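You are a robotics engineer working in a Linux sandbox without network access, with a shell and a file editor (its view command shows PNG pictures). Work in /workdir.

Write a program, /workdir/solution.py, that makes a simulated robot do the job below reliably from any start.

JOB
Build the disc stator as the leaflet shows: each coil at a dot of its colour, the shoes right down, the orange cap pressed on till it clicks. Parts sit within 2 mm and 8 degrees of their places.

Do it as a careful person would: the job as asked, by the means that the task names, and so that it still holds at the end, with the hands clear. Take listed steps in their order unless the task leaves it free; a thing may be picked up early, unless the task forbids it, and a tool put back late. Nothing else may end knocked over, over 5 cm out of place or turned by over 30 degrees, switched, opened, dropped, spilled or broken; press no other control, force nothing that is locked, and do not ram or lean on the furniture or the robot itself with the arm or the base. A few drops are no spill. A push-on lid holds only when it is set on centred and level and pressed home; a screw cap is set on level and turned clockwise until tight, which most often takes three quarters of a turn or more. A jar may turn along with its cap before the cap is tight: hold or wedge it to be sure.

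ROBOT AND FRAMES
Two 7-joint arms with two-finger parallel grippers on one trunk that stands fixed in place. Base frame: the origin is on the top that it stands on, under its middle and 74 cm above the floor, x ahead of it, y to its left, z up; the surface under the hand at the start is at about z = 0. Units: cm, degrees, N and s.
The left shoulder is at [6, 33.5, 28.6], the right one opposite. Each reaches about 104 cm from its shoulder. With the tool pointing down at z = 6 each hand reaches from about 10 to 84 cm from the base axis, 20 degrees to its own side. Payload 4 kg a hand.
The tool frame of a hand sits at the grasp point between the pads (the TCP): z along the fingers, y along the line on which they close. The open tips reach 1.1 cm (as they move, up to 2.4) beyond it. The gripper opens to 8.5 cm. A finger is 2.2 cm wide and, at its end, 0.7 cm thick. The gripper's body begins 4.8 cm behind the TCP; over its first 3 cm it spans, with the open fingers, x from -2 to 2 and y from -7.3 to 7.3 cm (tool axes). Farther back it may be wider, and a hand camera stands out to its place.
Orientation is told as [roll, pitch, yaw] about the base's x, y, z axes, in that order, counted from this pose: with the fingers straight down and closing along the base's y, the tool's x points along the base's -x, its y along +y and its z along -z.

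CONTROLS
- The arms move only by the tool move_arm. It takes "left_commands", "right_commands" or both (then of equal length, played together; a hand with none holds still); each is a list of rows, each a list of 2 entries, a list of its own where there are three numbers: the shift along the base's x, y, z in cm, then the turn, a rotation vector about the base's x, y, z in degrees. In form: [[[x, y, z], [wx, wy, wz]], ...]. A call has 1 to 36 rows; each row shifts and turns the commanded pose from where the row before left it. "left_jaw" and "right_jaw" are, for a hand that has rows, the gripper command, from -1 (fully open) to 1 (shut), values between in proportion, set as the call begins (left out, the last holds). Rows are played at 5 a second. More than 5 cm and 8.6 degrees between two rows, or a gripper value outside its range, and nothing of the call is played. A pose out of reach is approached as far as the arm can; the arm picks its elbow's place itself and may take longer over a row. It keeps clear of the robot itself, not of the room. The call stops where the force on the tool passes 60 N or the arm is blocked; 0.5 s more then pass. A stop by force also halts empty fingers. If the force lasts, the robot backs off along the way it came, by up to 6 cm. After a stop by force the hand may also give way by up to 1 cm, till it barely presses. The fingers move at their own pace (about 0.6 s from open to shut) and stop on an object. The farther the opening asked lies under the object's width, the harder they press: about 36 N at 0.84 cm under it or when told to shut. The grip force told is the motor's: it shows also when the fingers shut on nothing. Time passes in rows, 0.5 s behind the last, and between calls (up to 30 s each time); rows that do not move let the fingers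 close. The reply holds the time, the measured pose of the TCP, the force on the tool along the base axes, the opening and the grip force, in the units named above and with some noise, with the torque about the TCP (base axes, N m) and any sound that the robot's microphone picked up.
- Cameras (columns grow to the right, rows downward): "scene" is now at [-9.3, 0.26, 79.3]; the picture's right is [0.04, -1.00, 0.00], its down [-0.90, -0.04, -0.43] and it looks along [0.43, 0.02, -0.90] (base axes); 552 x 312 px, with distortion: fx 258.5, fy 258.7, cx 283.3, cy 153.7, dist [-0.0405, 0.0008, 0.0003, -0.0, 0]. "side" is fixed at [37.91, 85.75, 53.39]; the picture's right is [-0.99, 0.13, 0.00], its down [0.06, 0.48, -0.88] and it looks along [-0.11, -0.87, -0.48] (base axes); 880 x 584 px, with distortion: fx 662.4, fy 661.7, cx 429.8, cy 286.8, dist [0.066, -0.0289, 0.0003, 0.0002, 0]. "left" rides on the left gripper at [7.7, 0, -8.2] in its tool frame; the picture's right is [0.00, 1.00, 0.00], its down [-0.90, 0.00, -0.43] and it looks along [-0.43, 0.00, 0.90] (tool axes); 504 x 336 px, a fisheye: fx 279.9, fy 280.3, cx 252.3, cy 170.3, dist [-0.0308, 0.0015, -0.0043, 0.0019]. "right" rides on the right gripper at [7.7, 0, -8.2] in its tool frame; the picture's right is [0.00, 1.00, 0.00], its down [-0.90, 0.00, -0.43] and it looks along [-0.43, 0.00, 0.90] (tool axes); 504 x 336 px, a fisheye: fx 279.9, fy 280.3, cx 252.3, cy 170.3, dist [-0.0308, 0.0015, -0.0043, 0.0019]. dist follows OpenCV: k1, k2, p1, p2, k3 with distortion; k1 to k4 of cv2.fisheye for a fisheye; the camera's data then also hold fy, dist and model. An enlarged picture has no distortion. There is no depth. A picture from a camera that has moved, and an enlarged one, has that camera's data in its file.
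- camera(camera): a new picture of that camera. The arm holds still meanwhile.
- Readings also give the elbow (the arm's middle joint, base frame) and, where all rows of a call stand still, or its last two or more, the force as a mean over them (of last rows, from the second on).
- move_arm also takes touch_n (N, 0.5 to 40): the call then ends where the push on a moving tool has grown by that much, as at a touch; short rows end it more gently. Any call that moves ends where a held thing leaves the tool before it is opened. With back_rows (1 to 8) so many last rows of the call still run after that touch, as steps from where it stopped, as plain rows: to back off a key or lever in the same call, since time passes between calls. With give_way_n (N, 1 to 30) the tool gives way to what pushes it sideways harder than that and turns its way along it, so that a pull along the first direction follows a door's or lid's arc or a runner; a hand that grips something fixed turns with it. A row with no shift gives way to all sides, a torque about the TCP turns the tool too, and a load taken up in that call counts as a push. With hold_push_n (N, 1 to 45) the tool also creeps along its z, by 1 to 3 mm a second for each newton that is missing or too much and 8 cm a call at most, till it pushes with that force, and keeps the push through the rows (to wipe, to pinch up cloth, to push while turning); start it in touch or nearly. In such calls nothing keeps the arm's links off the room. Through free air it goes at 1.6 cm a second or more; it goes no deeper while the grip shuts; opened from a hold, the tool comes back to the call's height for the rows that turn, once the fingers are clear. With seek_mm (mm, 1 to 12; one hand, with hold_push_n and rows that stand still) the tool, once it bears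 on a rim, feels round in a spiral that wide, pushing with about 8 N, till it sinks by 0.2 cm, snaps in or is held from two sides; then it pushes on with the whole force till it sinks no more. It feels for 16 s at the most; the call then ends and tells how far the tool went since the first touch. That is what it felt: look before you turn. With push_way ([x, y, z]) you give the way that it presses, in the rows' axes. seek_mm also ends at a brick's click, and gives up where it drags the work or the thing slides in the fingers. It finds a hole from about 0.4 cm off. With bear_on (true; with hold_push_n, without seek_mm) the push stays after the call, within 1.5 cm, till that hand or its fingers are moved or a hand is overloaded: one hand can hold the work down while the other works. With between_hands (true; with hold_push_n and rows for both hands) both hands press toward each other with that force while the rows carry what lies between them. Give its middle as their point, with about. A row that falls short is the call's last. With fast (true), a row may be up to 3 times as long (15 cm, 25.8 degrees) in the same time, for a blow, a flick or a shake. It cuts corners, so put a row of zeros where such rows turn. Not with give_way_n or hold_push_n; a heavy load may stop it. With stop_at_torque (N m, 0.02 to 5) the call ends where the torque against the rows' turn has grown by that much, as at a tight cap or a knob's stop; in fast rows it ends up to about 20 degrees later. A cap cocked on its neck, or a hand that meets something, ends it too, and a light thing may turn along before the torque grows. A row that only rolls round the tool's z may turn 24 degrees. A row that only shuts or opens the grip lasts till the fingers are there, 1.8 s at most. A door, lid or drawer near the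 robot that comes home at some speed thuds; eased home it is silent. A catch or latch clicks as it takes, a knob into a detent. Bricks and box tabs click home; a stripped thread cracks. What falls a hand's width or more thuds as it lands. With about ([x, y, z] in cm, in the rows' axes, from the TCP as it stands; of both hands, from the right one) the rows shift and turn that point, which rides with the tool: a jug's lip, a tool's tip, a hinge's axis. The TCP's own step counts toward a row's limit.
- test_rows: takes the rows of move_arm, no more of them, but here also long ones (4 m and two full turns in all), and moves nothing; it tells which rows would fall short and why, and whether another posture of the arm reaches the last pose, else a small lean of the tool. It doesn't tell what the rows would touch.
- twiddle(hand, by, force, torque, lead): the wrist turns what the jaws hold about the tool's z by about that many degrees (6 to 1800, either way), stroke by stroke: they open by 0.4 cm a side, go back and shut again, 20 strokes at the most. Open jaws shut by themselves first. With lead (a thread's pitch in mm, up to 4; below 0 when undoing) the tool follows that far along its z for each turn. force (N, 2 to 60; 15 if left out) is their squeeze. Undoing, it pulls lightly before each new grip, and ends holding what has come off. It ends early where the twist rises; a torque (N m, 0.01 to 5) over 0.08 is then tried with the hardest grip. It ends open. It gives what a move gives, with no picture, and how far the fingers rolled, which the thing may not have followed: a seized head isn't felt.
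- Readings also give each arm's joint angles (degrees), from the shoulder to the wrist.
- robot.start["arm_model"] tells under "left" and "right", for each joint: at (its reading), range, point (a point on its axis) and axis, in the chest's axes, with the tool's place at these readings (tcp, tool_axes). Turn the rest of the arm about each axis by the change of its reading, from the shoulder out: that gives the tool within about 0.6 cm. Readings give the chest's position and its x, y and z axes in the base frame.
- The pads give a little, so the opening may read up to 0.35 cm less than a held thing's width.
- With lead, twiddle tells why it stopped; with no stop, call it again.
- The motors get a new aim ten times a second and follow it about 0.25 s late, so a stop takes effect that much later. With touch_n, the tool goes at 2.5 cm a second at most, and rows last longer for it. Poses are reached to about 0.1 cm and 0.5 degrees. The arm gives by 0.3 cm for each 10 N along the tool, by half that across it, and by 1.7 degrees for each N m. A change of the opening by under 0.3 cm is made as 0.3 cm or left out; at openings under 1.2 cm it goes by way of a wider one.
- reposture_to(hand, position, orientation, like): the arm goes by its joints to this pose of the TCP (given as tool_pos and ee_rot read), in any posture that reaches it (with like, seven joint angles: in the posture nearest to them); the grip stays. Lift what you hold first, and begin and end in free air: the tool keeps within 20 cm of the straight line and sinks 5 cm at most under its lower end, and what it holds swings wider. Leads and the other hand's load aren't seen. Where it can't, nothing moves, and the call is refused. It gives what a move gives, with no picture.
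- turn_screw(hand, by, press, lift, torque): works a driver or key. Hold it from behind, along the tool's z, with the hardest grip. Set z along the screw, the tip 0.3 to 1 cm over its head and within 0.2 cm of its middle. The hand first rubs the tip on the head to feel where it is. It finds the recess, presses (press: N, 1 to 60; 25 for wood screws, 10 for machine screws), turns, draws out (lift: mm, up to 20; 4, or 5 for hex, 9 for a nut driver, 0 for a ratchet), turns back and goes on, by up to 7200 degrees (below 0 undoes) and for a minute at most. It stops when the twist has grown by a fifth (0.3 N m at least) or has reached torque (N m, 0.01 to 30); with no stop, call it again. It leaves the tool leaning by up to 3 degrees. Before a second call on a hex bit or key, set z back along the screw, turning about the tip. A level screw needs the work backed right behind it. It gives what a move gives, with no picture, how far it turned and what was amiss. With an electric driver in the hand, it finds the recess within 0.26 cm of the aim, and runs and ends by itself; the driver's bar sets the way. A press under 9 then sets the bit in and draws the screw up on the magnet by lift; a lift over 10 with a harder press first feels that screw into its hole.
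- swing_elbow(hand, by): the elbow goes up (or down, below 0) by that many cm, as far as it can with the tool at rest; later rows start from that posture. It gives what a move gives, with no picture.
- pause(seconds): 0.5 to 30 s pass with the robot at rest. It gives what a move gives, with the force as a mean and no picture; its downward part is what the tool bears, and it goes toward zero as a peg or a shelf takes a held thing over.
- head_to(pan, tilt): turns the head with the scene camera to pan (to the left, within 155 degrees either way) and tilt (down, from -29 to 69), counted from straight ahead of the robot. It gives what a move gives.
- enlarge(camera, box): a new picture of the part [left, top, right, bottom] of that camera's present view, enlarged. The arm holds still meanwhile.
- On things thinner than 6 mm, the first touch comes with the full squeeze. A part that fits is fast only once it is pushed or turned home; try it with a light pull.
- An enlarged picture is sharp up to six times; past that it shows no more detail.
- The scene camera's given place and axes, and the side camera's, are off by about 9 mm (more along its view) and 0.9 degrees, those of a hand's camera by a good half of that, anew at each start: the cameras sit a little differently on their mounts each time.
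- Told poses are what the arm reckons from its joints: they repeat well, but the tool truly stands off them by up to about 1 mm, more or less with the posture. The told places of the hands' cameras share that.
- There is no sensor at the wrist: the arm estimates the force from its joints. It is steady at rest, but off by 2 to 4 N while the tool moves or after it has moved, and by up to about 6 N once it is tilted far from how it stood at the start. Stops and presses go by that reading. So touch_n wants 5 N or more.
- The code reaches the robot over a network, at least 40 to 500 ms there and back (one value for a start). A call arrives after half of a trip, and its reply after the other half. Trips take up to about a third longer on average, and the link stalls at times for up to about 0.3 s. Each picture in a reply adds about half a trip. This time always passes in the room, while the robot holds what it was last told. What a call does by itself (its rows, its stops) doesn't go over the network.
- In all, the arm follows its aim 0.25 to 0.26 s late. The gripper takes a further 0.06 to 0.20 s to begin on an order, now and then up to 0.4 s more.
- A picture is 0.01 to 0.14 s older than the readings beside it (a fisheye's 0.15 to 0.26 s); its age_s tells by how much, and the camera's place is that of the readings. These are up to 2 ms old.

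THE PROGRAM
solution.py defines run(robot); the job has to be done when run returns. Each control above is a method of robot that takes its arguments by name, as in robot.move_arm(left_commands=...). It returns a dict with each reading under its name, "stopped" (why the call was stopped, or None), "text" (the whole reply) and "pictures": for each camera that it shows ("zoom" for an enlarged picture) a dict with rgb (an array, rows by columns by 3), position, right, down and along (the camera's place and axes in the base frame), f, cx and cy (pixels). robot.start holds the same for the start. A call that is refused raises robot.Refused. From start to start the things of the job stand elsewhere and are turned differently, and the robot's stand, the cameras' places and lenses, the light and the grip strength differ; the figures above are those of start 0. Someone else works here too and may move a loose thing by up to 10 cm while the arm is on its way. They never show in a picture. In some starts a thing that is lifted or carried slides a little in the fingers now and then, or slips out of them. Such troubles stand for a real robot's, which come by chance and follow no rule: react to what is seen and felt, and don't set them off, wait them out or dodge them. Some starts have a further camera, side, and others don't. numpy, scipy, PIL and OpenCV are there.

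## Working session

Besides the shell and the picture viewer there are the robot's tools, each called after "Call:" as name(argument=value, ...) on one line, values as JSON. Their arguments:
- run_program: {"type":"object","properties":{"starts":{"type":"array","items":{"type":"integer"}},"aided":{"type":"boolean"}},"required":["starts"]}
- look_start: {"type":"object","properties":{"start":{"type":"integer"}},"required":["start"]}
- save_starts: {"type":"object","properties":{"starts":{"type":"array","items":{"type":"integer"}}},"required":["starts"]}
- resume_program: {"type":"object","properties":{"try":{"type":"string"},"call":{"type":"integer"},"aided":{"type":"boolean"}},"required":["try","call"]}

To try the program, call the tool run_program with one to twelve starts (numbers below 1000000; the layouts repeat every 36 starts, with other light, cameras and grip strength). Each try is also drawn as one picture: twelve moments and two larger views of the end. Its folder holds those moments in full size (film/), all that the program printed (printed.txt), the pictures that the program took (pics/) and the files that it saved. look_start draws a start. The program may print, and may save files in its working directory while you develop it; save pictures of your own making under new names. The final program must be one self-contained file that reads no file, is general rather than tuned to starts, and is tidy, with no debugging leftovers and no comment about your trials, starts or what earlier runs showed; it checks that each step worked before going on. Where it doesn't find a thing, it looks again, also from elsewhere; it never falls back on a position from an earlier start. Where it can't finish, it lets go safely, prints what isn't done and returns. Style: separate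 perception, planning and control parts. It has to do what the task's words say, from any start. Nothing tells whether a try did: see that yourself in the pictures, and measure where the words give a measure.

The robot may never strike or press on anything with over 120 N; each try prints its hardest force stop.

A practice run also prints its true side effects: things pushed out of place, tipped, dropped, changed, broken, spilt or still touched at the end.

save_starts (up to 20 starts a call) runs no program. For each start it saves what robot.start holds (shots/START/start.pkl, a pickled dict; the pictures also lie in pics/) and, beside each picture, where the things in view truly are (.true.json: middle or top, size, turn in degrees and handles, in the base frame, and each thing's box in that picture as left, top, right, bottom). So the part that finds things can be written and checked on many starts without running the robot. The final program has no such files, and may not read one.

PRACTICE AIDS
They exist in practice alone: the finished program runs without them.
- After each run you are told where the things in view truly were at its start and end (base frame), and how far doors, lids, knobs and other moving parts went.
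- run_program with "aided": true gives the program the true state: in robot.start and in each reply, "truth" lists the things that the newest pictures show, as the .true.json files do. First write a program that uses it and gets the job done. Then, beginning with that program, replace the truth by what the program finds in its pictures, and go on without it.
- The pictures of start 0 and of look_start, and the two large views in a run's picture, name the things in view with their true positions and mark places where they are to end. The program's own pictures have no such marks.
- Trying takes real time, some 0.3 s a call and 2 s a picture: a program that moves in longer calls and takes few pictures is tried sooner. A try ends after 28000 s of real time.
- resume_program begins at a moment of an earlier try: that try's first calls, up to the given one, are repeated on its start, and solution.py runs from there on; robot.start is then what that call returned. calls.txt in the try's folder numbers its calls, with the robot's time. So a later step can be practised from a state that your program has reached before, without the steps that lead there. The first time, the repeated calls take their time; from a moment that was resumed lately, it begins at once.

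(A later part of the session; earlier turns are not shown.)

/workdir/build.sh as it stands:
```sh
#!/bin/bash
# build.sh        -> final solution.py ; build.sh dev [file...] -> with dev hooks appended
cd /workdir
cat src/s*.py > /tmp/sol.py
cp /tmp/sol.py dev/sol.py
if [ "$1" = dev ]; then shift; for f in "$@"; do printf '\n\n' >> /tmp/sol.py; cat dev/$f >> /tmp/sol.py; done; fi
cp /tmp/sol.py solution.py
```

```bash
cd /workdir && cat src/s8*; cat dev/hook.py
```

```text
# =============================================================================
# The job
# =============================================================================

STEPS = [[DISC], list(COILS.values()), [SHOE], [RING], [CAP]]
PATIENCE = 30           # rounds without progress after which the job is given up


class Planner:
    """Chooses what to take next, with which hand, and where to bring it."""

    def __init__(self, bench, mover):
        self.bench, self.mover = bench, mover

    def price(self, plan):
        return plan.cost + 15 * (plan.hand != self.mover.hand) + 50 * (not plan.seats)

    def fitting(self, thing, but):
        seats = [self.bench.yoke.pose @ seat for seat in self.bench.seats(thing.shape)]
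        plans = [plan_fitting(self.mover.space(hand, but), hand, thing, seats) for hand in HANDS]
        return min(filter(None, plans), key=self.price, default=None)

    def free_spots(self, thing, count):
        """Roomy places within easy reach, and what each costs."""
        spots = self.bench.spots()
        room = thing.shape.half.max() + 3.5
        ball = np.array([(0, 0, room + 1.5, room)])
        rings = np.column_stack([circle(room, 12), np.full(12, 1.0), np.zeros(12)])
        gaps = self.mover.space("left", [thing]).gaps(make_pose(spots), np.vstack([ball, rings, rings * (0.5, 0.5, 1, 1)]))
        reach = np.array([np.linalg.norm((spots - arm.shoulder)[:, :2], axis=1)
                          for arm in self.mover.body.linkages.values()])
        costs = np.maximum(0, np.abs(reach - 45) - 15).sum(0) + 0.1 * np.linalg.norm(spots - thing.middle, axis=1)
        costs += 40 * np.maximum(0, 0.9 - gaps)
        order = np.argsort(costs)[:count]
        return spots[order], costs[order]

    def shifting(self, thing):
        """A plan to stand a thing where it can be taken from above, or at least to lay it down less tilted."""
        spots, costs = self.free_spots(thing, 8)
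        for _ in range(4):
            plans = [plan_shifting(self.mover.space(hand, [thing]), hand, thing, spots, costs) for hand in HANDS]
            plan = min(filter(None, plans), key=self.price, default=None)
            if plan is None:
                break
            standing = Thing(thing.shape, Thing(thing.shape, plan.goal).levelled([0]))
            if not standing.upright or self.fitting(standing, [thing]):
                return plan
            costs[np.linalg.norm((spots - standing.middle)[:, :2], axis=1) < 1] += 100
        return plan

    def laying(self):
        """Where to set the held part down."""
        mover = self.mover
        thing = Thing(mover.load.shape, mover.tool @ mover.load.pose)
        goal, cost = plan_laying(mover.space(mover.hand), thing, mover.tool, mover.grip, *self.free_spots(thing, 20))
        if cost == np.inf:
            raise Failure(f"there is no place to set the {thing.shape.name} down")
        return goal

    def plan(self, thing):
        plans = [self.fitting(thing, [thing])]
        if not plans[0] or self.price(plans[0]) > 65:
            plans.append(self.shifting(thing))
        return min(filter(None, plans), key=self.price, default=None)

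    def choose(self, things):
        """A part that is in the way on the stator, or else the one that is easiest to fit and surest to be there."""
        def trouble(thing):
            plan = self.fitting(thing, [thing])
            doubt = 200 * max(0, 0.55 - thing.score) + 60 * thing.setbacks
            return (self.price(plan) if plan else 100) + doubt - 250 * self.bench.on_stator(thing.middle)

        return min(things, key=trouble)


class Job:
    def __init__(self, robot):
        self.body, self.bench = Body(robot), Bench()
        self.mover = Mover(self.body, self.bench)
        self.scout = Scout(self.body, self.bench, self.mover)
        self.planner = Planner(self.bench, self.mover)

    def carry_out(self):
        try:
            self.prepare()
            for shapes in STEPS:
                self.complete(shapes)
        except (Setback, Failure) as trouble:
            print(f"Stopped: {trouble}.")
        self.withdraw()
        missing = [f"{self.bench.missing(shape)} x {shape.name}" for shape in PARTS if self.bench.missing(shape)]
        print(f"Not fitted: {', '.join(missing)}." if missing else "The stator is built.")

    def withdraw(self):
        """Puts down whatever is still held, and takes the hand clear."""
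        mover = self.mover
        with contextlib.suppress(Setback):
            if mover.load:
                mover.feel((shifted(mover.tool, -mover.tool[2, 3] * Z), 0.45))
                mover.let_go(mover.grip + TIGHT_PLAY)
                mover.back_off(STAND_OFF)
        with contextlib.suppress(Setback):
            mover.park()

    def prepare(self):
        self.mover.unfold()
        self.scout.find_fixtures()
        self.scout.survey(PARTS)

    def complete(self, shapes):
        """Fits all parts of one step of the leaflet."""
        bench, rounds = self.bench, 0
        if SHOE in shapes and (sites := [bench.tray] if bench.tray else bench.known(shapes)):
            with contextlib.suppress(Setback):
                self.scout.scan(shapes, sites[0].middle)
        while wanted := [shape for shape in shapes if bench.missing(shape)]:
            count = len(bench.built)
            try:
                self.advance(wanted)
            except Setback as setback:
                print(f"Trying again: {setback}.")
                if isinstance(setback, Dropped):
                    bench.lost.append(setback.thing)
                    self.mover.lift(4)
            rounds = 0 if len(bench.built) > count else rounds + 1
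            if rounds > PATIENCE:
                raise Failure("too many setbacks in a row")

    def advance(self, wanted):
        """Does the next thing: frees the hand, looks for what went astray, or handles a part."""
        bench = self.bench
        if self.mover.load:
            self.set_down(self.planner.laying())
        elif bench.lost:
            self.scout.look_for(bench.lost.pop())
        else:
            self.scout.search(wanted)
            self.handle(self.planner.choose(bench.known(wanted)))

    def approach(self, thing):
        """Measures a part from two places and ends with the fingers short of it: the plan, and the grasp."""
        mover, scout = self.mover, self.scout
        plan, looked = self.planner.plan(thing), None
        for _ in range(5):
            if plan:
                scout.use(plan.hand)
            if looked != (mover.hand or ""):
                view, options = scout.inspect(thing, plan and plan.grasp, [plan.hand] if plan else HANDS)
                plan, looked = self.planner.plan(thing), mover.hand
                continue
            if plan is None:
                raise Setback(f"no way was found to take the {thing.shape.name}")
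            grip = inverse(thing.pose) @ plan.grasp
            mover.travel(plan.grasp @ flat_pose(0, 0, -STAND_OFF), plan.width + plan.play)
            scout.confirm(thing, view, options)
            grasp = thing.pose @ grip
            if np.linalg.norm((grasp - plan.grasp)[:3, 3]) < 0.7 and angle_between(grasp, plan.grasp) < 9:
                return plan, grasp
            plan = self.planner.plan(thing)
        raise Setback(f"the {thing.shape.name} could not be measured")

    def handle(self, thing):
        """Takes a part and fits it, or moves it to where it can be taken better."""
        bench, mover = self.bench, self.mover
        thing.setbacks += 1
        if thing.setbacks > 3 and thing.score < 0.5:
            return bench.refute(thing)
        seat = bench.seat_near(thing)
        if seat is not None and thing.setbacks % 2:
            self.scout.look_at(thing.middle, 17, opening=5.0)
            bench.loose.remove(thing)
            return self.settle(thing.shape, seat, thing.setbacks)
        plan, grasp = self.approach(thing)
        mover.take(thing, grasp, plan.width, plan.play)
        bench.loose.remove(thing)
        bench.vacated.append(thing.middle)
        mover.lift(max(2.5, bench.on_stator(thing.middle) * (POST_TOP + 1 - thing.pose[2, 3])))
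        if not plan.seats:
            return self.set_down(plan.goal)
        seat = min(bench.seats(thing.shape), key=lambda seat: np.abs(bench.yoke.pose @ seat - plan.goal).sum())
        self.fit_in(seat)
        return self.settle(thing.shape, seat)

    def set_down(self, goal):
        mover = self.mover
        shape = mover.load.shape
        mover.travel(shifted(goal, 2.5 * Z) @ inverse(mover.load.pose))
        self.scout.measure_load()
        tool = goal @ inverse(mover.load.pose)
        mover.feel((shifted(tool, 0.8 * Z), 0.45), (shifted(tool, -0.4 * Z), 0.12))
        mover.let_go(mover.grip + FINGER_PLAY)
        mover.back_off(STAND_OFF)
        self.bench.loose.append(Thing(shape, Thing(shape, goal).levelled([0]), doubt=0.2))

    def fit_in(self, seat):
        """Lines the held part up with its seat, lowers it by touch and lets go."""
        bench, mover = self.bench, self.mover
        shape = mover.load.shape
        entry = (TOOTH_TOP if shape.period == 360 else POST_TOP) - seat[2, 3]
        lowest, enough = {RING: (0.7, 0.95), CAP: (0.1, 0.8)}.get(shape, (-0.3, 0.3))

        def tool_at(height):
            return shifted(bench.yoke.pose @ seat, height * Z) @ inverse(mover.load.pose)

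        def gap():
            return (mover.tool @ mover.load.pose)[2, 3] - (bench.yoke.pose @ seat)[2, 3]

        mover.travel(tool_at(entry + 1.5))
        self.scout.measure_hover(seat)
        for attempt in range(4):
            mover.slide(tool_at(entry + 0.5))
            self.scout.measure_hover(seat)
            mover.feel((tool_at(entry + 0.3), 0.1), (tool_at(entry - 0.3), 0.1),
                       (tool_at(max(lowest + 0.05, 0.35)), 0.3), (tool_at(lowest), 0.12))
            print("GAP", shape.name, round(gap(), 2), "entry", round(entry, 2))
            if gap() > enough:
                mover.feel((shifted(mover.tool, (lowest - gap()) * Z), 0.12))
                print("GAP second", round(gap(), 2))
            if gap() > enough and attempt % 2:
                mover.wiggle()
                print("GAP after seek", round(gap(), 2))
            if gap() <= enough:
                mover.let_go(mover.grip + TIGHT_PLAY)
                return mover.lift(4.5)
            mover.lift(entry + 0.5 - gap(), 0.5)
        mover.lift(1.5)
        raise Setback(f"the {shape.name} does not go in")

    def push_home(self, shape, seat):
        """Presses a part down with the finger tips, and tells whether it clicked."""
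        mover = self.mover
        opening = 0.0 if shape in (SHOE, CAP) else 2.2
        top = self.bench.yoke.pose @ seat @ flat_pose(0, 0, shape.height + finger_reach(opening))
        poses = top @ make_pose(rotation=turn(Z, range(90, 450, 180 if shape.period == 360 else 15)) @ TOOL_DOWN)
        costs = mover.space(mover.hand).costs(shifted(poses, 4 * Z), hand_balls(opening))
        pose = poses[np.argmin(costs + [0.1 * angle_between(pose, mover.tool) for pose in poses])]
        mover.travel(shifted(pose, 3.5 * Z), opening)
        mover.feel((shifted(pose, 1.5 * Z), 0.45), (shifted(pose, -0.3 * Z), 0.2))
        print("GAP touch", round(mover.tool[2, 3] - pose[2, 3], 2))
        clicked = False
        for force in (15, 30, 45) if shape is CAP else (15,):
            clicked = mover.press(force)
            print("GAP press", force, clicked, round(mover.tool[2, 3] - pose[2, 3], 2))
            if clicked:
                break
        mover.slide(shifted(pose, 3.5 * Z), 1.5)
        mover.let_go(5.0)
        return clicked

    def settle(self, shape, seat, setbacks=0):
        """Makes sure that a part is right down in its seat; if it is not, it counts as loose again."""
        bench, pushed = self.bench, shape is CAP
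        try:
            clicked = pushed and self.push_home(shape, seat)
            while True:
                part = self.scout.measure_seated(shape, seat)
                offset = inverse(bench.yoke.pose @ seat) @ part.pose
                print("GAP seated", round(part.score, 2), offset[:3, 3].round(2), spin_of(offset[:3, :3]).round(1))
                if clicked or part.score > 0.3 and offset[2, 3] < 0.25 and tilt_of(offset) < 5:
                    return bench.built.append(Thing(shape, seat))
                if pushed or part.score < 0.3 or offset[2, 3] > 1.0:
                    raise Setback(f"the {shape.name} is not down in its seat")
                pushed, clicked = True, self.push_home(shape, seat)
        except Setback:
            bench.loose.append(Thing(shape, bench.yoke.pose @ seat, setbacks=setbacks))
            raise


def run(robot):
    Job(robot).carry_out()
# ---- development logging ----
import pickle as _pk, time as _tm, builtins as _bi, traceback as _tb
_LOG = open("log.txt", "w"); _EV = []; _S = {}
def _say(*a):
    b = _S.get("body"); _bi.print("%6.1f %4.0f" % (b.reading["time"] if b else 0, _tm.time() - _S.setdefault("t0", _tm.time())), *a, file=_LOG, flush=True)
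def print(*a):
    _say("PRINT", *a)
    if not str(a[0]).startswith("GAP"): _bi.print("%.0f" % _S["body"].reading["time"], *a)
def _r(v, n=2): return np.round(np.asarray(v, float), n).tolist()
def _tell(t): return f"{t.shape.name[:9]} {_r(t.pose[:3,3])} yaw {yaw_of(t.pose):.1f} tilt {tilt_of(t.pose):.1f} s {t.score:.2f}"
def _wrap(owner, name, after=None, before=None):
    old = getattr(owner, name) if owner else globals()[name]
    def new(*a, **k):
        if before: before(*a, **k)
        r = old(*a, **k)
        if after: after(r, *a, **k)
        return r
    setattr(owner, name, new) if owner else globals().__setitem__(name, new)
def _call(r, body, control, **k):
    _S["body"] = body
    if "truth" in r: _S["truth"] = r["truth"]
    if control in ("camera", "enlarge"):
        _S["pic"] = dict(list(r["pictures"].values())[0], camera=k["camera"], call=_S["calls"]); return
    h = k.get("hand") or ("left" if "left_commands" in k else "right")
    opt = {a: (round(b, 2) if isinstance(b, float) else b) for a, b in k.items() if "commands" not in a and a not in ("position", "orientation", "like", "hand")}
    extra = ""
    if r.get("stopped") or "hold_push_n" in k or "sound" in r["text"] or "reach" in r["text"]:
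        extra = " || " + " ; ".join(l for l in r["text"].split("\n") if not any(w in l for w in ("_tool_pos", "_ee_rot", "_force:", "_torque", "_opening", "joint angles", "_elbow", "chest ", "head pan", "time:", "joints allow", "mean force"))).replace("the force on the tool changed by as much as was asked; the commanded pose now lies on the row's line, as far along as the tool", "TOUCH")[:420]
    _say(f"  #{_S['calls']}", control, h[0], len(k.get(h + "_commands", ())), opt or "", _r(r[h + "_tool_pos"]), "F", _r(r[h + "_force"], 0), "o", r[h + "_opening"], "q3 %.0f q7 %.0f" % tuple(np.array(r[h + "_joint angles"])[[2, 6]]), extra)
_wrap(Body, "call", _call, lambda *a, **k: _S.update(calls=_S.get("calls", 0) + 1))
def _view(r, self, picture, *a, **k):
    self.index = next((i for i, e in enumerate(_EV) if e[0] == "view" and e[1]["picture"]["rgb"] is picture["rgb"]), None)
    if self.index is None or _EV[self.index][1]["picture"].get("call"):
        if "pic" in _S and _S["pic"]["rgb"] is picture["rgb"]:
            job = _S["job"]; hand = _S["pic"]["camera"]
            e = dict(picture=_S["pic"], tint=a[0], pose=self.pose, tool=self.tool, opening=job.body.opening(hand) if hand in HANDS else None, truth=_S.get("truth"), by=[f.name for f in _tb.extract_stack()[-7:-2] if f.name != "new"], time=job.body.reading["time"],
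                     built=[(t.shape.name, t.pose) for t in job.bench.built], things=[(t.shape.name, t.pose.copy()) for t in job.bench.fixtures() + job.bench.loose], load=job.mover.load and (job.mover.load.shape.name, job.mover.load.pose))
            if self.index is None: self.index = len(_EV); _EV.append(("view", e))
            else: _EV[self.index] = ("view", e)
_wrap(View, "__init__", _view)
def _fit(r, views, thing, *a, **k):
    by = [f.name for f in _tb.extract_stack()[-5:-2] if f.name not in ("new", "<genexpr>", "<listcomp>")][-1]
    if by not in ("matches", "find_leaflet", "refit"):
        _EV.append(("fit", dict(by=by, views=[v.index for v in views], name=thing.shape.name, start=thing.pose, pose=r.pose, score=r.score)))
        if by == "measure_yoke": _say("fit", by, [v.index for v in views], _tell(r), "moved", _r(r.middle - thing.middle), _r(spin_of(r.pose[:3, :3] @ thing.pose[:3, :3].T), 1))
_wrap(None, "fit", _fit)
def _matches(r, view, shape, *a, **k):
    if view.tool is not None and r:
        _EV.append(("fit", dict(by="matches", views=[view.index], name=shape.name, start=r[0].pose, pose=r[0].pose, score=r[0].score)))
_wrap(None, "matches", _matches)
def _refit(r, view, thing, *a):
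    _EV.append(("fit", dict(by="refit", views=[view.index], name=thing.shape.name, start=thing.pose, pose=r.pose, score=r.score)))
    ax = view.tool[:3, :3]
    _say("refit", view.index, _tell(r), "slid", _r((r.middle - thing.middle) @ ax), _r(spin_of(r.pose[:3, :3] @ thing.pose[:3, :3].T) @ ax, 1))
_wrap(None, "refit", _refit)
_wrap(Planner, "plan", lambda r, p, t: _say("plan", r and (r.hand, "seat" if r.seats else "SHIFT", _r(r.goal[:3, 3], 1), "lean %.0f" % (180 - tilt_of(r.grasp)), "w %.2f cost %.0f" % (r.width, r.cost))))
_wrap(Scout, "scan", lambda r, s, sh, p, *a: _say("scan", _r(p, 0), [_tell(t) for t in s.bench.known(sh)], s.bench.tray and _tell(s.bench.tray)))
_wrap(Scout, "scan_stator", lambda r, s, sh, *a: _say("scan_stator", [_tell(t) for t in s.bench.known(sh)]))
_wrap(Scout, "inspect", lambda r, s, t, *a: _say("inspected", r[0].index, _tell(t), [(round(float(o.score), 2), int(tilt_of(o.pose))) for o in r[1][:4]]))
_wrap(Scout, "confirm", lambda r, s, t, *a: _say("confirmed", _tell(t)))
_wrap(None, "calibrate", lambda r, *a: _say("calibrated", _r(r[0][:3, 3]), _r(spin_of(r[0][:3, :3])), _r(r[1][:3, 3]), "yaw %.2f" % yaw_of(r[1]), "miss %.2f" % r[2]))
_wrap(None, "dot_colours", lambda r, *a: _say("dots", r))
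_wrap(Scout, "survey", lambda r, s, *a, **k: [_say("known", _tell(t)) for t in s.bench.fixtures() + s.bench.loose])
def _dump(j):
    b = j.bench; f = lambda t: t and (t.shape.name, t.pose.tolist(), float(t.score), t.doubt)
    return dict(fix=[f(t) for t in (b.nest, b.yoke, b.leaflet, b.tray)], loose=[f(t) for t in b.loose], built=[f(t) for t in b.built], dots=b.dots,
                vacated=[v.tolist() for v in b.vacated], mounts={h: m.tolist() for h, m in j.body.mounts.items()}, hand=j.mover.hand, calls=_S["calls"],
                pics={h: (t.tolist(), {k: (v.shape if k == "rgb" else np.asarray(v).tolist()) for k, v in p.items()}) for h, (t, p) in j.body.hand_pictures.items()},
                model=_S["model"], tints={k: v.tolist() for k, v in j.body.tints.items()})
def _handle(j, t):
    _say("HANDLE", _tell(t), "after call", _S["calls"]); _bi.print(repr(_dump(j)), file=open("states.txt", "a"))
_wrap(Job, "handle", before=_handle)
def _restore(robot, s):
    shapes = {x.name: x for x in (*PARTS, YOKE, NEST, TRAY, LEAFLET)}; g = lambda t: t and Thing(shapes[t[0]], np.array(t[1]), t[2], t[3])
    pics = {h: dict(p, rgb=np.zeros(p["rgb"], "u1")) for h, (t, p) in s["pics"].items()}
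    first = robot.pause(seconds=0.5); robot.start.update(first); robot.start["arm_model"] = s["model"]; robot.start["pictures"] = pics
    j = Job(robot); b = j.bench; _S["calls"] = s["calls"] + 1
    j.body.hand_pictures = {h: (np.array(t), pics[h]) for h, (t, p) in s["pics"].items()}
    b.nest, b.yoke, b.leaflet, b.tray = map(g, s["fix"]); b.loose = list(map(g, s["loose"])); b.built = list(map(g, s["built"])); b.dots = s["dots"]
    b.vacated = [np.array(v) for v in s["vacated"]]; j.body.mounts = {h: np.array(m) for h, m in s["mounts"].items()}; j.mover.hand = s["hand"]
    j.body.tints = {k: np.array(v, "f4") for k, v in s["tints"].items()}
    j.prepare = lambda: None
    return j
_wrap(Job, "__init__", lambda r, j, robot: _S.update(job=j, body=j.body, model={h: {k: np.asarray(v).tolist() for k, v in robot.start["arm_model"][h].items()} for h in HANDS}))
_run = run
def run(robot):
    t0 = _tm.time()
    try: _restore(robot, _STATE).carry_out() if "_STATE" in globals() else _run(robot)
    except Exception: _say(_tb.format_exc()); _bi.print(_tb.format_exc()[-500:])
    _say("END calls", _S.get("calls"), "real %.0f cpu %.0f" % (_tm.time() - t0, _tm.process_time()))
    for kind, e in _EV:
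        if kind == "view": e["picture"] = dict(e["picture"], rgb=cv2.imencode(".png", e["picture"]["rgb"])[1])
    _pk.dump(_EV, open("log.pkl", "wb"))
```

```bash
cd /workdir && ./build.sh dev hook.py && python -m pyflakes dev/sol.py 2>&1 | head; python -c "import ast;ast.parse(open('solution.py').read())"; cp -r src bak/src_c
```

```text
python3.13: No module named pyflakes
```

Call:
run_program(starts=[1,2], aided=true)

```text
start 1: the program ran to its end; ended at 1570 s after 790 calls; force stops 0; side effects: none; picture: runs/013_start1/film.png
truly, at the start (base frame, cm): insulating disc middle [35.0, 33.5, 0.7], turned -73.0 degrees; red coil middle [10.2, -1.0, 1.1], turned 151.0 degrees; pole shoe middle [25.6, 50.0, 1.3], turned 0.0 degrees; yellow coil middle [12.1, -11.4, 1.1], turned 116.0 degrees; pole shoe middle [25.6, 44.5, 1.3], turned 0.0 degrees; blue coil middle [23.1, -16.7, 1.1], turned 8.0 degrees; pole shoe middle [25.6, 39.0, 1.3], turned 0.0 degrees; red coil middle [38.8, -2.2, 1.1], turned 105.0 degrees; pole shoe middle [12.2, 53.8, 0.9], turned 17.0 degrees; yellow coil middle [30.6, -7.6, 1.1], turned -121.0 degrees; pole shoe middle [19.6, 44.5, 1.3], turned 0.0 degrees; blue coil middle [16.8, 3.8, 1.1], turned -143.0 degrees; pole shoe middle [19.6, 39.0, 1.3], turned 0.0 degrees; connection ring middle [23.6, 1.9, 0.7], turned 95.0 degrees; lock cap middle [46.8, -13.9, 0.8], turned -142.0 degrees; leaflet middle [54.7, 14.5, 13.3], turned -87.0 degrees
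truly, at the end (base frame, cm): insulating disc middle [24.2, 16.9, 2.1], turned -30.0 degrees; red coil middle [24.2, 21.1, 2.8], turned 91.0 degrees; pole shoe middle [27.8, 14.8, 3.7], turned -31.0 degrees; yellow coil middle [20.6, 19.0, 2.8], turned 150.0 degrees; pole shoe middle [20.6, 19.1, 3.7], turned 150.0 degrees; blue coil middle [27.8, 19.0, 2.8], turned 30.0 degrees; pole shoe middle [24.2, 21.1, 3.7], turned 89.0 degrees; red coil middle [24.1, 12.7, 2.8], turned -90.0 degrees; pole shoe middle [20.5, 14.9, 3.7], turned -150.0 degrees; yellow coil middle [27.8, 14.8, 2.8], turned -30.0 degrees; pole shoe middle [27.8, 19.0, 3.7], turned 29.0 degrees; blue coil middle [20.5, 14.9, 2.8], turned -150.0 degrees; pole shoe middle [24.1, 12.7, 3.7], turned -90.0 degrees; connection ring middle [24.2, 17.0, 3.5], turned 125.0 degrees; lock cap middle [28.0, -3.8, 0.8], turned -103.0 degrees
520 Trying again: the pole shoe slipped out of the fingers.
544 Trying again: the fingers did not shut on the pole shoe.
814 Trying again: the fingers did not shut on the pole shoe.
935 Trying again: the arm did not reach its pose.
950 Trying again: the arm did not reach its pose.
992 Trying again: the arm did not reach its pose.
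1006 Trying again: the arm did not reach its pose.
1029 Trying again: the lock cap slipped out of the fingers.
1049 Trying again: the arm did not reach its pose.
1564 Stopped: too many setbacks in a row.
1570 Not fitted: 1 x lock cap.

start 2: the program ran to its end; ended at 116 s after 31 calls; force stops 0; side effects: none; picture: runs/013_start2/film.png
truly, at the start (base frame, cm): insulating disc middle [35.0, 33.5, 0.7], turned -73.0 degrees; red coil middle [11.2, 5.0, 1.1], turned -111.0 degrees; pole shoe middle [35.3, 53.7, 0.9], turned -134.0 degrees; yellow coil middle [19.5, 0.0, 1.1], turned -64.0 degrees; pole shoe middle [25.6, 44.5, 1.3], turned 0.0 degrees; blue coil middle [19.5, -8.7, 1.1], turned 15.0 degrees; pole shoe middle [25.6, 39.0, 1.3], turned 0.0 degrees; red coil middle [36.4, -13.0, 1.1], turned -140.0 degrees; pole shoe middle [10.9, 53.0, 0.9], turned -137.0 degrees; yellow coil middle [26.3, -12.4, 1.1], turned 43.0 degrees; pole shoe middle [19.6, 44.5, 1.3], turned 0.0 degrees; blue coil middle [37.6, 1.5, 1.1], turned 79.0 degrees; pole shoe middle [19.6, 39.0, 1.3], turned 0.0 degrees; connection ring middle [12.9, -20.1, 0.7], turned 131.0 degrees; lock cap middle [51.9, -5.4, 0.8], turned -111.0 degrees; toothed stator yoke middle [24.2, 17.0, 3.0], turned -90.0 degrees
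truly, at the end (base frame, cm): insulating disc middle [38.3, 39.7, 0.7], turned -72.0 degrees; red coil middle [11.2, 5.0, 1.1], turned -111.0 degrees; pole shoe middle [35.3, 53.7, 0.9], turned -134.0 degrees; yellow coil middle [19.5, 0.0, 1.1], turned -64.0 degrees; pole shoe middle [25.6, 44.5, 1.3], turned 0.0 degrees; blue coil middle [19.5, -8.7, 1.1], turned 15.0 degrees; pole shoe middle [25.6, 39.0, 1.3], turned 0.0 degrees; red coil middle [36.4, -13.0, 1.1], turned -140.0 degrees; pole shoe middle [10.9, 53.0, 0.9], turned -137.0 degrees; yellow coil middle [26.3, -12.4, 1.1], turned 43.0 degrees; pole shoe middle [19.6, 44.5, 1.3], turned 0.0 degrees; blue coil middle [37.6, 1.5, 1.1], turned 79.0 degrees; pole shoe middle [19.6, 39.0, 1.3], turned 0.0 degrees; connection ring middle [12.9, -20.1, 0.7], turned 131.0 degrees; lock cap middle [51.9, -5.4, 0.8], turned -111.0 degrees; leaflet middle [55.9, 23.7, 13.3], turned -89.0 degrees
110 Trying again: the insulating disc does not lie as it seemed to.
 File "solution.py", line 1943, in approach
    view, options = scout.inspect(thing, plan and plan.grasp, [plan.hand] if plan else HANDS)
                    ~~~~~~~~~~~~~^^^^^^^^^^^^^^^^^^^^^^^^^^^^^^^^^^^^^^^^^^^^^^^^^^^^^^^^^^^^
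  File "solution.py", line 2082, in new
    r = old(*a, **k)
  File "solution.py", line 1733, in inspect
    bench.lost += [thing] * (thing.score > 0.5)
                  ~~~~~~~~^~~~~~~~~~~~~~~~~~~~~
TypeError: can't multiply sequence by non-int of type 'numpy.bool'
```

```bash
cd /workdir && grep -v '^ *[0-9.]* *[0-9]*   #' runs/013_start1/log.txt | cut -c1-200 | awk '$1>780 && $1<1120' | head -120
```

```text
 780.3 1138 refit 396 pole shoe [20.63, 19.22, 5.32] yaw 149.1 tilt 0.3 s 0.62 slid [-0.09, 0.01, 0.01] [0.0, -0.5, -0.3]
 780.3 1138 fit measure_yoke [396] yoke [24.11, 17.02, 0.03] yaw 29.1 tilt 0.0 s 0.62 moved [-0.11, -0.06, -0.01] [0.0, -0.0, -0.0]
 781.8 1141 refit 399 pole shoe [20.43, 19.09, 4.47] yaw 149.7 tilt 0.9 s 0.64 slid [0.01, 0.02, -0.01] [0.1, -0.8, -0.1]
 781.8 1141 fit measure_yoke [399] yoke [24.1, 17.03, 0.07] yaw 29.1 tilt 0.0 s 0.66 moved [-0.01, 0.01, 0.03] [-0.0, -0.0, -0.0]
 785.1 1148 PRINT GAP pole shoe 1.05 entry 1.1
 786.9 1157 PRINT GAP second 1.05
 789.0 1161 refit 402 pole shoe [20.54, 19.24, 4.41] yaw 149.9 tilt 0.2 s 0.74 slid [0.02, 0.02, 0.03] [0.1, 0.0, -0.6]
 789.0 1161 fit measure_yoke [402] yoke [24.11, 17.02, 0.07] yaw 29.2 tilt 0.0 s 0.63 moved [0.01, -0.02, 0.0] [-0.0, -0.0, 0.1]
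 793.3 1176 PRINT GAP pole shoe -0.05 entry 1.1
 796.5 1184 fit measure_yoke [405] yoke [24.13, 17.04, 0.0] yaw 29.3 tilt 0.0 s 0.67 moved [0.02, 0.03, -0.06] [-0.0, -0.0, 0.2]
 796.5 1185 PRINT GAP seated 0.84 [-0.03  0.05 -0.04] [ 0.3 -0.   0.1]
 796.5 1185 HANDLE pole shoe [25.66, 39.0, 0.83] yaw 0.0 tilt 0.0 s 0.83 after call 371
 796.5 1186 plan ('right', 'SHIFT', [34.0, 2.0, 0.0], 'lean 14', 'w 2.66 cost 28')
 800.0 1192 inspected 411 pole shoe [25.69, 39.02, 0.4] yaw -1.4 tilt 0.0 s 0.88 [(0.88, 0), (0.53, 179), (0.61, 0), (0.53, 47)]
 800.0 1193 plan ('right', 'SHIFT', [34.0, 2.0, 0.0], 'lean 14', 'w 2.66 cost 28')
 805.3 1197 confirmed pole shoe [25.69, 39.05, 0.81] yaw -1.9 tilt 0.0 s 0.82
 813.7 1203 PRINT Trying again: the fingers did not shut on the pole shoe.
 813.7 1203 HANDLE pole shoe [25.69, 39.05, 0.81] yaw -1.9 tilt 0.0 s 0.82 after call 379
 813.7 1204 plan ('right', 'SHIFT', [34.0, 2.0, 0.0], 'lean 14', 'w 2.66 cost 28')
 815.8 1209 inspected 422 pole shoe [25.69, 38.86, 0.4] yaw -1.0 tilt 0.0 s 0.86 [(0.86, 0), (0.59, 179), (0.53, 47), (0.57, 46)]
 815.8 1210 plan ('right', 'SHIFT', [36.0, 2.0, 0.0], 'lean 7', 'w 2.66 cost 28')
 821.3 1215 confirmed pole shoe [25.69, 38.84, 0.4] yaw 0.8 tilt 0.0 s 0.79
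 831.8 1228 refit 433 pole shoe [35.96, 1.87, 2.62] yaw 19.5 tilt 0.6 s 0.92 slid [-0.01, -0.02, -0.1] [-0.0, -0.6, 0.5]
 838.1 1234 HANDLE pole shoe [36.0, 2.0, 0.0] yaw 20.0 tilt 0.0 s 1.00 after call 391
 838.1 1234 plan ('right', 'seat', [24.2, 21.2, 2.8], 'lean 0', 'w 2.66 cost 1')
 839.5 1237 inspected 435 pole shoe [36.08, 2.04, 0.0] yaw 22.6 tilt 0.0 s 0.86 [(0.86, 0), (0.56, 179), (0.49, 43), (0.46, 54)]
 839.5 1237 plan ('right', 'seat', [24.2, 21.2, 2.8], 'lean 0', 'w 2.66 cost 1')
 842.6 1242 confirmed pole shoe [36.04, 2.0, 0.0] yaw 20.3 tilt 0.0 s 0.84
 853.4 1252 refit 446 pole shoe [24.11, 21.2, 5.4] yaw 89.6 tilt 0.2 s 0.66 slid [0.03, -0.06, 0.04] [-0.0, 0.6, -0.2]
 853.4 1252 fit measure_yoke [446] yoke [24.25, 17.08, 0.06] yaw 29.5 tilt 0.0 s 0.52 moved [0.13, 0.03, 0.06] [0.0, 0.0, 0.2]
 854.9 1254 refit 449 pole shoe [24.27, 21.25, 4.45] yaw 89.4 tilt 1.1 s 0.69 slid [0.03, -0.05, 0.01] [-0.0, -1.3, 0.2]
 854.9 1255 fit measure_yoke [449] yoke [24.25, 17.04, 0.07] yaw 29.5 tilt 0.1 s 0.52 moved [0.0, -0.04, 0.01] [0.1, 0.0, 0.0]
 859.2 1271 PRINT GAP pole shoe -0.04 entry 1.1
 862.0 1278 fit measure_yoke [452] yoke [24.23, 17.05, 0.1] yaw 29.4 tilt 0.1 s 0.55 moved [-0.02, 0.02, 0.03] [0.0, 0.1, -0.1]
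 862.0 1278 PRINT GAP seated 0.74 [-0.02  0.04  0.17] [-0.  -0.1  0.2]
 862.0 1278 HANDLE connectio [23.64, 1.76, 0.0] yaw -0.0 tilt 0.0 s 0.92 after call 406
 862.0 1279 plan ('right', 'seat', [24.2, 17.1, 2.9], 'lean 0', 'w 2.82 cost 3')
 870.5 1286 inspected 458 connectio [23.63, 1.81, 0.0] yaw 0.0 tilt 0.0 s 0.91 [(0.91, 1)]
 870.5 1286 plan ('right', 'seat', [24.2, 17.1, 2.9], 'lean 0', 'w 2.82 cost 3')
 878.5 1292 confirmed connectio [23.67, 1.82, 0.0] yaw 0.1 tilt 0.0 s 0.85
 886.8 1302 refit 462 connectio [24.36, 17.01, 6.8] yaw 29.5 tilt 0.3 s 0.73 slid [-0.09, -0.07, 0.03] [-0.0, -0.7, 0.0]
 886.8 1302 fit measure_yoke [462] yoke [24.23, 17.07, 0.09] yaw 29.0 tilt 0.0 s 0.48 moved [0.01, 0.02, -0.01] [0.0, 0.0, -0.4]
 888.3 1305 refit 465 connectio [24.27, 17.09, 5.9] yaw 28.9 tilt 0.8 s 0.79 slid [-0.02, -0.05, 0.0] [0.0, -0.4, -0.0]
 888.3 1305 fit measure_yoke [465] yoke [24.27, 17.04, 0.12] yaw 29.1 tilt 0.1 s 0.50 moved [0.04, -0.03, 0.04] [0.0, 0.0, 0.1]
 892.2 1320 PRINT GAP connection ring 0.73 entry 2.5
 894.6 1327 fit measure_yoke [468] yoke [24.26, 17.03, 0.11] yaw 29.1 tilt 0.0 s 0.53 moved [-0.01, -0.01, -0.01] [0.0, 0.0, 0.0]
 894.6 1328 PRINT GAP seated 0.85 [ 0.03  0.02 -0.25] [0.  0.9 0. ]
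 894.6 1328 HANDLE lock cap [46.84, -14.4, 0.0] yaw 0.0 tilt 0.0 s 0.92 after call 421
 894.6 1328 plan ('right', 'seat', [24.3, 17.0, 4.2], 'lean 0', 'w 2.86 cost 0')
 903.0 1335 inspected 474 lock cap [46.78, -13.94, 0.0] yaw -0.0 tilt 0.0 s 0.92 [(0.92, 0), (0.73, 177)]
 903.0 1336 plan ('right', 'seat', [24.3, 17.0, 4.2], 'lean 0', 'w 2.86 cost 0')
 906.6 1340 confirmed lock cap [46.84, -13.88, 0.0] yaw -0.3 tilt 0.0 s 0.92
 916.4 1352 refit 479 lock cap [24.29, 17.08, 6.8] yaw 28.9 tilt 1.4 s 0.66 slid [-0.01, -0.02, 0.08] [-0.0, -0.9, 0.0]
 916.4 1352 fit measure_yoke [479] yoke [24.19, 17.05, 0.04] yaw 29.4 tilt 0.0 s 0.46 moved [-0.08, 0.02, -0.07] [-0.0, 0.0, 0.4]
 917.9 1354 refit 482 lock cap [24.25, 17.13, 5.7] yaw 29.8 tilt 0.5 s 0.71 slid [-0.05, -0.02, 0.14] [-0.1, -0.9, 0.0]
 917.9 1354 fit measure_yoke [482] yoke [24.18, 17.05, 0.02] yaw 29.4 tilt 0.0 s 0.47 moved [0.0, -0.0, -0.01] [0.0, 0.0, -0.0]
 921.6 1366 PRINT GAP lock cap 0.12 entry 1.2
 928.9 1385 PRINT GAP touch 0.22
 930.5 1399 PRINT GAP press 15 False 0.17
 932.2 1410 PRINT GAP press 30 False 0.06
 933.9 1422 PRINT GAP press 45 False 0.05
 935.3 1430 PRINT Trying again: the arm did not reach its pose.
 935.3 1430 HANDLE lock cap [24.18, 17.05, 4.12] yaw 29.4 tilt 0.0 s 1.00 after call 441
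 943.9 1444 PRINT GAP touch 0.12
 945.5 1460 PRINT GAP press 15 False 0.09
 947.2 1472 PRINT GAP press 30 False 0.07
 948.9 1482 PRINT GAP press 45 False 0.06
 950.3 1490 PRINT Trying again: the arm did not reach its pose.
 950.3 1490 HANDLE lock cap [24.18, 17.05, 4.12] yaw 29.4 tilt 0.0 s 1.00 after call 448
 950.3 1490 plan ('right', 'seat', [24.2, 17.0, 4.1], 'lean 0', 'w 2.86 cost 40')
 956.7 1498 inspected 485 lock cap [24.69, 16.75, 5.3] yaw 0.1 tilt 0.0 s 0.91 [(0.91, 3), (0.9, 2), (0.9, 1), (0.86, 4)]
 956.7 1499 plan ('right', 'seat', [24.2, 17.0, 4.1], 'lean 0', 'w 2.86 cost 41')
 960.7 1504 confirmed lock cap [24.28, 17.09, 4.1] yaw -0.1 tilt 0.0 s 0.81
 960.7 1504 plan ('right', 'seat', [24.2, 17.0, 4.1], 'lean 0', 'w 2.86 cost 41')
 963.4 1508 confirmed lock cap [24.26, 17.02, 4.1] yaw 0.1 tilt 0.0 s 0.83
 972.4 1532 refit 505 lock cap [24.2, 17.08, 6.23] yaw 29.4 tilt 0.2 s 0.73 slid [-0.03, -0.06, 0.55] [0.2, 0.1, -0.0]
 972.4 1532 fit measure_yoke [505] yoke [24.32, 16.81, 0.08] yaw 29.3 tilt 0.0 s 0.46 moved [0.14, -0.24, 0.05] [-0.0, -0.0, -0.1]
 973.9 1535 refit 508 lock cap [24.43, 16.79, 5.85] yaw 29.3 tilt 0.3 s 0.73 slid [-0.04, -0.05, 0.08] [0.2, 0.4, 0.0]
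 973.9 1535 fit measure_yoke [508] yoke [24.34, 16.79, 0.09] yaw 29.3 tilt 0.0 s 0.48 moved [0.02, -0.02, 0.01] [-0.0, -0.0, -0.0]
 977.6 1548 PRINT GAP lock cap 0.12 entry 1.2
 985.2 1567 PRINT GAP touch 0.21
 986.9 1579 PRINT GAP press 15 False 0.16
 988.6 1592 PRINT GAP press 30 False 0.06
 990.3 1606 PRINT GAP press 45 False 0.05
 991.7 1614 PRINT Trying again: the arm did not reach its pose.
 991.7 1614 HANDLE lock cap [24.34, 16.79, 4.19] yaw 29.3 tilt 0.0 s 1.00 after call 470
 999.3 1627 PRINT GAP touch 0.1
1001.0 1638 PRINT GAP press 15 False 0.06
1002.7 1651 PRINT GAP press 30 False 0.05
1004.3 1664 PRINT GAP press 45 False 0.04
1005.8 1671 PRINT Trying again: the arm did not reach its pose.
1005.8 1671 HANDLE lock cap [24.34, 16.79, 4.19] yaw 29.3 tilt 0.0 s 1.00 after call 477
1005.8 1672 plan ('right', 'seat', [24.3, 16.8, 4.2], 'lean 0', 'w 2.86 cost 80')
1012.9 1681 inspected 511 lock cap [24.01, 16.43, 5.3] yaw 0.0 tilt 0.0 s 0.90 [(0.9, 1), (0.87, 3), (0.78, 176), (0.77, 176)]
1012.9 1682 plan ('right', 'seat', [24.3, 16.8, 4.2], 'lean 0', 'w 2.86 cost 81')
1018.2 1688 confirmed lock cap [24.2, 16.86, 4.1] yaw 0.3 tilt 0.0 s 0.81
1018.2 1690 plan ('right', 'seat', [24.3, 16.8, 4.2], 'lean 0', 'w 2.86 cost 81')
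1022.5 1695 confirmed lock cap [24.21, 16.84, 4.1] yaw 0.3 tilt 0.0 s 0.82
1029.0 1715 PRINT Trying again: the lock cap slipped out of the fingers.
1031.6 1720 scan_stator ['lock cap [24.31, 16.7, 5.3] yaw -0.0 tilt 0.0 s 0.93']
1035.3 1724 scan [24.0, 17.0, 7.0] ['lock cap [24.31, 16.7, 5.3] yaw -0.0 tilt 0.0 s 0.93'] tray [22.29, 44.51, 0.0] yaw -0.4 tilt 0.0 s 0.75
1035.3 1724 HANDLE lock cap [24.31, 16.7, 5.3] yaw -0.0 tilt 0.0 s 0.93 after call 491
1042.6 1737 PRINT GAP touch 0.07
1044.2 1748 PRINT GAP press 15 False 0.04
1045.9 1760 PRINT GAP press 30 False 0.02
1047.5 1772 PRINT GAP press 45 False -0.0
1049.0 1779 PRINT Trying again: the arm did not reach its pose.
1049.0 1779 HANDLE lock cap [24.34, 16.79, 4.19] yaw 29.3 tilt 0.0 s 1.00 after call 498
1049.0 1780 plan ('left', 'SHIFT', [28.0, 2.0, 0.0], 'lean 14', 'w 2.86 cost 25')
1063.8 1792 inspected 534 lock cap [24.18, 16.81, 4.85] yaw -0.0 tilt 0.0 s 0.97 [(0.97, 0), (0.97, 0), (0.97, 0), (0.93, 0)]
1063.8 1793 plan ('left', 'SHIFT', [24.0, 2.0, 0.0], 'lean 14', 'w 2.86 cost 24')
1069.3 1799 confirmed lock cap [24.27, 16.89, 4.1] yaw -0.1 tilt 0.0 s 0.82
1069.3 1800 plan ('left', 'SHIFT', [24.0, 2.0, 0.0], 'lean 14', 'w 2.86 cost 25')
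1072.8 1804 confirmed lock cap [24.23, 16.91, 4.1] yaw -0.0 tilt 0.0 s 0.88
1081.7 1828 refit 554 lock cap [24.09, 1.86, 2.36] yaw -19.8 tilt 0.1 s 0.68 slid [0.23, -0.06, 0.09] [0.1, 0.1, -0.0]
1087.1 1834 HANDLE lock cap [24.0, 2.0, 0.0] yaw -20.0 tilt 0.0 s 1.00 after call 513
1087.1 1835 plan ('left', 'SHIFT', [28.0, -4.0, 0.0], 'lean 0', 'w 2.86 cost 15')
1092.8 1840 inspected 556 lock cap [24.0, 2.15, 0.0] yaw 0.0 tilt 0.0 s 0.96 [(0.96, 0), (0.74, 177)]
1092.8 1842 plan ('left', 'SHIFT', [24.0, 2.0, 0.0], 'lean 7', 'w 2.86 cost 15')
1099.5 1847 confirmed lock cap [24.02, 2.18, 0.0] yaw -0.0 tilt 0.0 s 0.94
```

View /workdir/runs/013_start1/film.png

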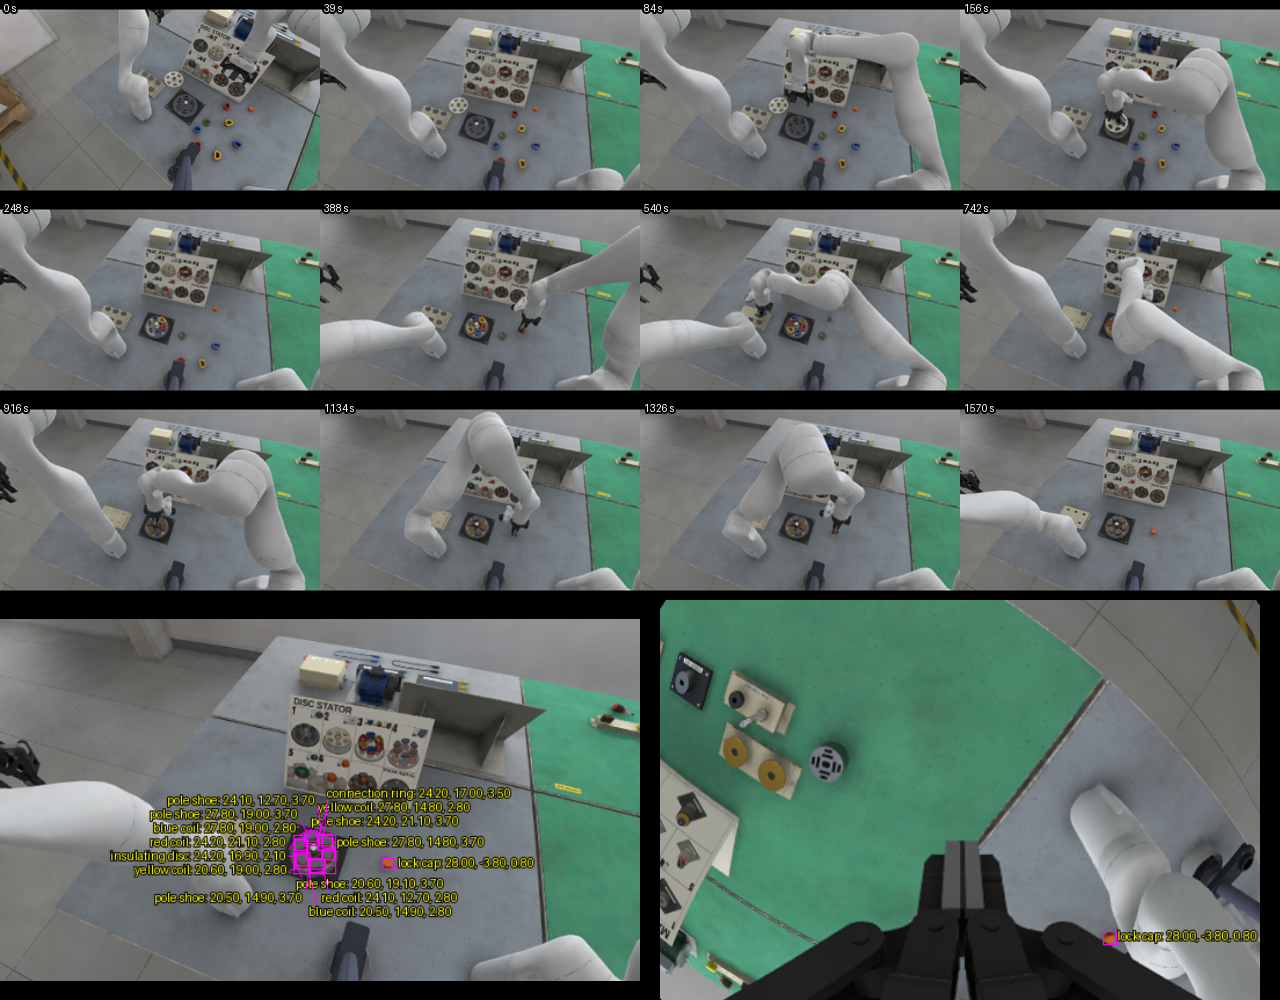

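```bash
cd /workdir && awk '$1>917 && $1<951' runs/013_start1/log.txt | grep '#' | cut -c1-520; grep -n -i 'click\|sound' runs/013_start1/log.txt | cut -c1-330 | head -20; ls runs/013_start1 runs/013_start1/film; sed -n 432,445p runs/013_start1/calls.txt | cut -c1-300
```

```text
 917.9 1353   #431 move_arm r 2  [24.22, 17.05, 8.87] F [-1.0, 1.0, 1.0] o 2.85 q3 15 q7 -136 
 921.6 1366   #433 move_arm r 13 {'touch_n': 7.0} [24.13, 17.12, 7.41] F [-2.0, 3.0, 1.0] o 2.85 q3 15 q7 -137 
 922.7 1372   #434 move_arm r 1 {'right_jaw': 0.2} [24.14, 16.95, 7.33] F [-2.0, 1.0, 1.0] o 3.36 q3 15 q7 -136 
 924.0 1373   #435 move_arm r 3  [24.07, 17.01, 11.86] F [-0.0, 0.0, 0.0] o 3.36 q3 16 q7 -137 
 925.2 1374   #436 move_arm r 2 {'right_jaw': 1.0} [24.22, 17.06, 11.59] F [-0.0, -0.0, 1.0] o 0.0 q3 15 q7 -136 
 928.9 1385   #437 move_arm r 14 {'touch_n': 7.0} [24.2, 17.06, 8.23] F [0.0, 0.0, 0.0] o 0.0 q3 14 q7 -135  || stopped in row 14 (right hand): TOUCH got
 930.5 1399   #438 move_arm r 5 {'hold_push_n': 15} [24.19, 17.07, 8.18] F [-0.0, -4.0, 15.0] o 0.0 q3 15 q7 -135  || 
 932.2 1410   #439 move_arm r 5 {'hold_push_n': 30} [24.22, 17.05, 8.07] F [-3.0, -9.0, 31.0] o 0.0 q3 15 q7 -135  || heard: snap
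 933.9 1422   #440 move_arm r 5 {'hold_push_n': 45} [24.22, 17.06, 8.06] F [-5.0, -14.0, 45.0] o 0.0 q3 15 q7 -135  || 
 935.3 1430   #441 move_arm r 4  [24.1, 17.05, 8.99] F [-2.0, 0.0, 1.0] o 0.0 q3 15 q7 -136 
 938.4 1432   #442 move_arm r 11 {'right_jaw': -0.18} [18.34, 17.04, 12.29] F [-1.0, -0.0, -0.0] o 4.95 q3 3 q7 -90 
 940.2 1434   #443 move_arm r 3 {'right_jaw': 1.0} [24.25, 17.04, 11.46] F [-2.0, 2.0, 1.0] o 0.0 q3 -4 q7 -73 
 943.9 1444   #444 move_arm r 14 {'touch_n': 7.0} [24.14, 16.99, 8.13] F [1.0, 1.0, 2.0] o 0.0 q3 -3 q7 -73  || stopped in row 14 (right hand): TOUCH got
 945.5 1460   #445 move_arm r 5 {'hold_push_n': 15} [24.14, 17.0, 8.1] F [-1.0, -3.0, 14.0] o 0.0 q3 -3 q7 -73  || 
 947.2 1472   #446 move_arm r 5 {'hold_push_n': 30} [24.15, 17.0, 8.08] F [-2.0, -9.0, 30.0] o 0.0 q3 -3 q7 -73  || 
 948.9 1482   #447 move_arm r 5 {'hold_push_n': 45} [24.14, 17.02, 8.07] F [-4.0, -14.0, 44.0] o 0.0 q3 -3 q7 -73  || 
 950.3 1490   #448 move_arm r 4  [24.16, 17.03, 9.11] F [0.0, 1.0, 1.0] o 0.0 q3 -3 q7 -73 
runs/013_start1:
calls.txt
film
film.png
log.pkl
log.txt
pics
printed.txt
solution.py
states.txt

runs/013_start1/film:
00_0s.png
01_39s.png
02_84s.png
03_156s.png
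04_248s.png
05_388s.png
06_540s.png
07_742s.png
08_916s.png
09_1134s.png
10_1326s.png
11_1570s.png
432 918.1 s enlarge
433 921.6 s move_arm
434 922.7 s move_arm
435 924.0 s move_arm
436 925.2 s move_arm
437 928.9 s move_arm
438 930.5 s move_arm
439 932.2 s move_arm
440 933.9 s move_arm
441 935.3 s move_arm
442 938.4 s move_arm
443 940.2 s move_arm
444 943.9 s move_arm
445 945.5 s move_arm
```

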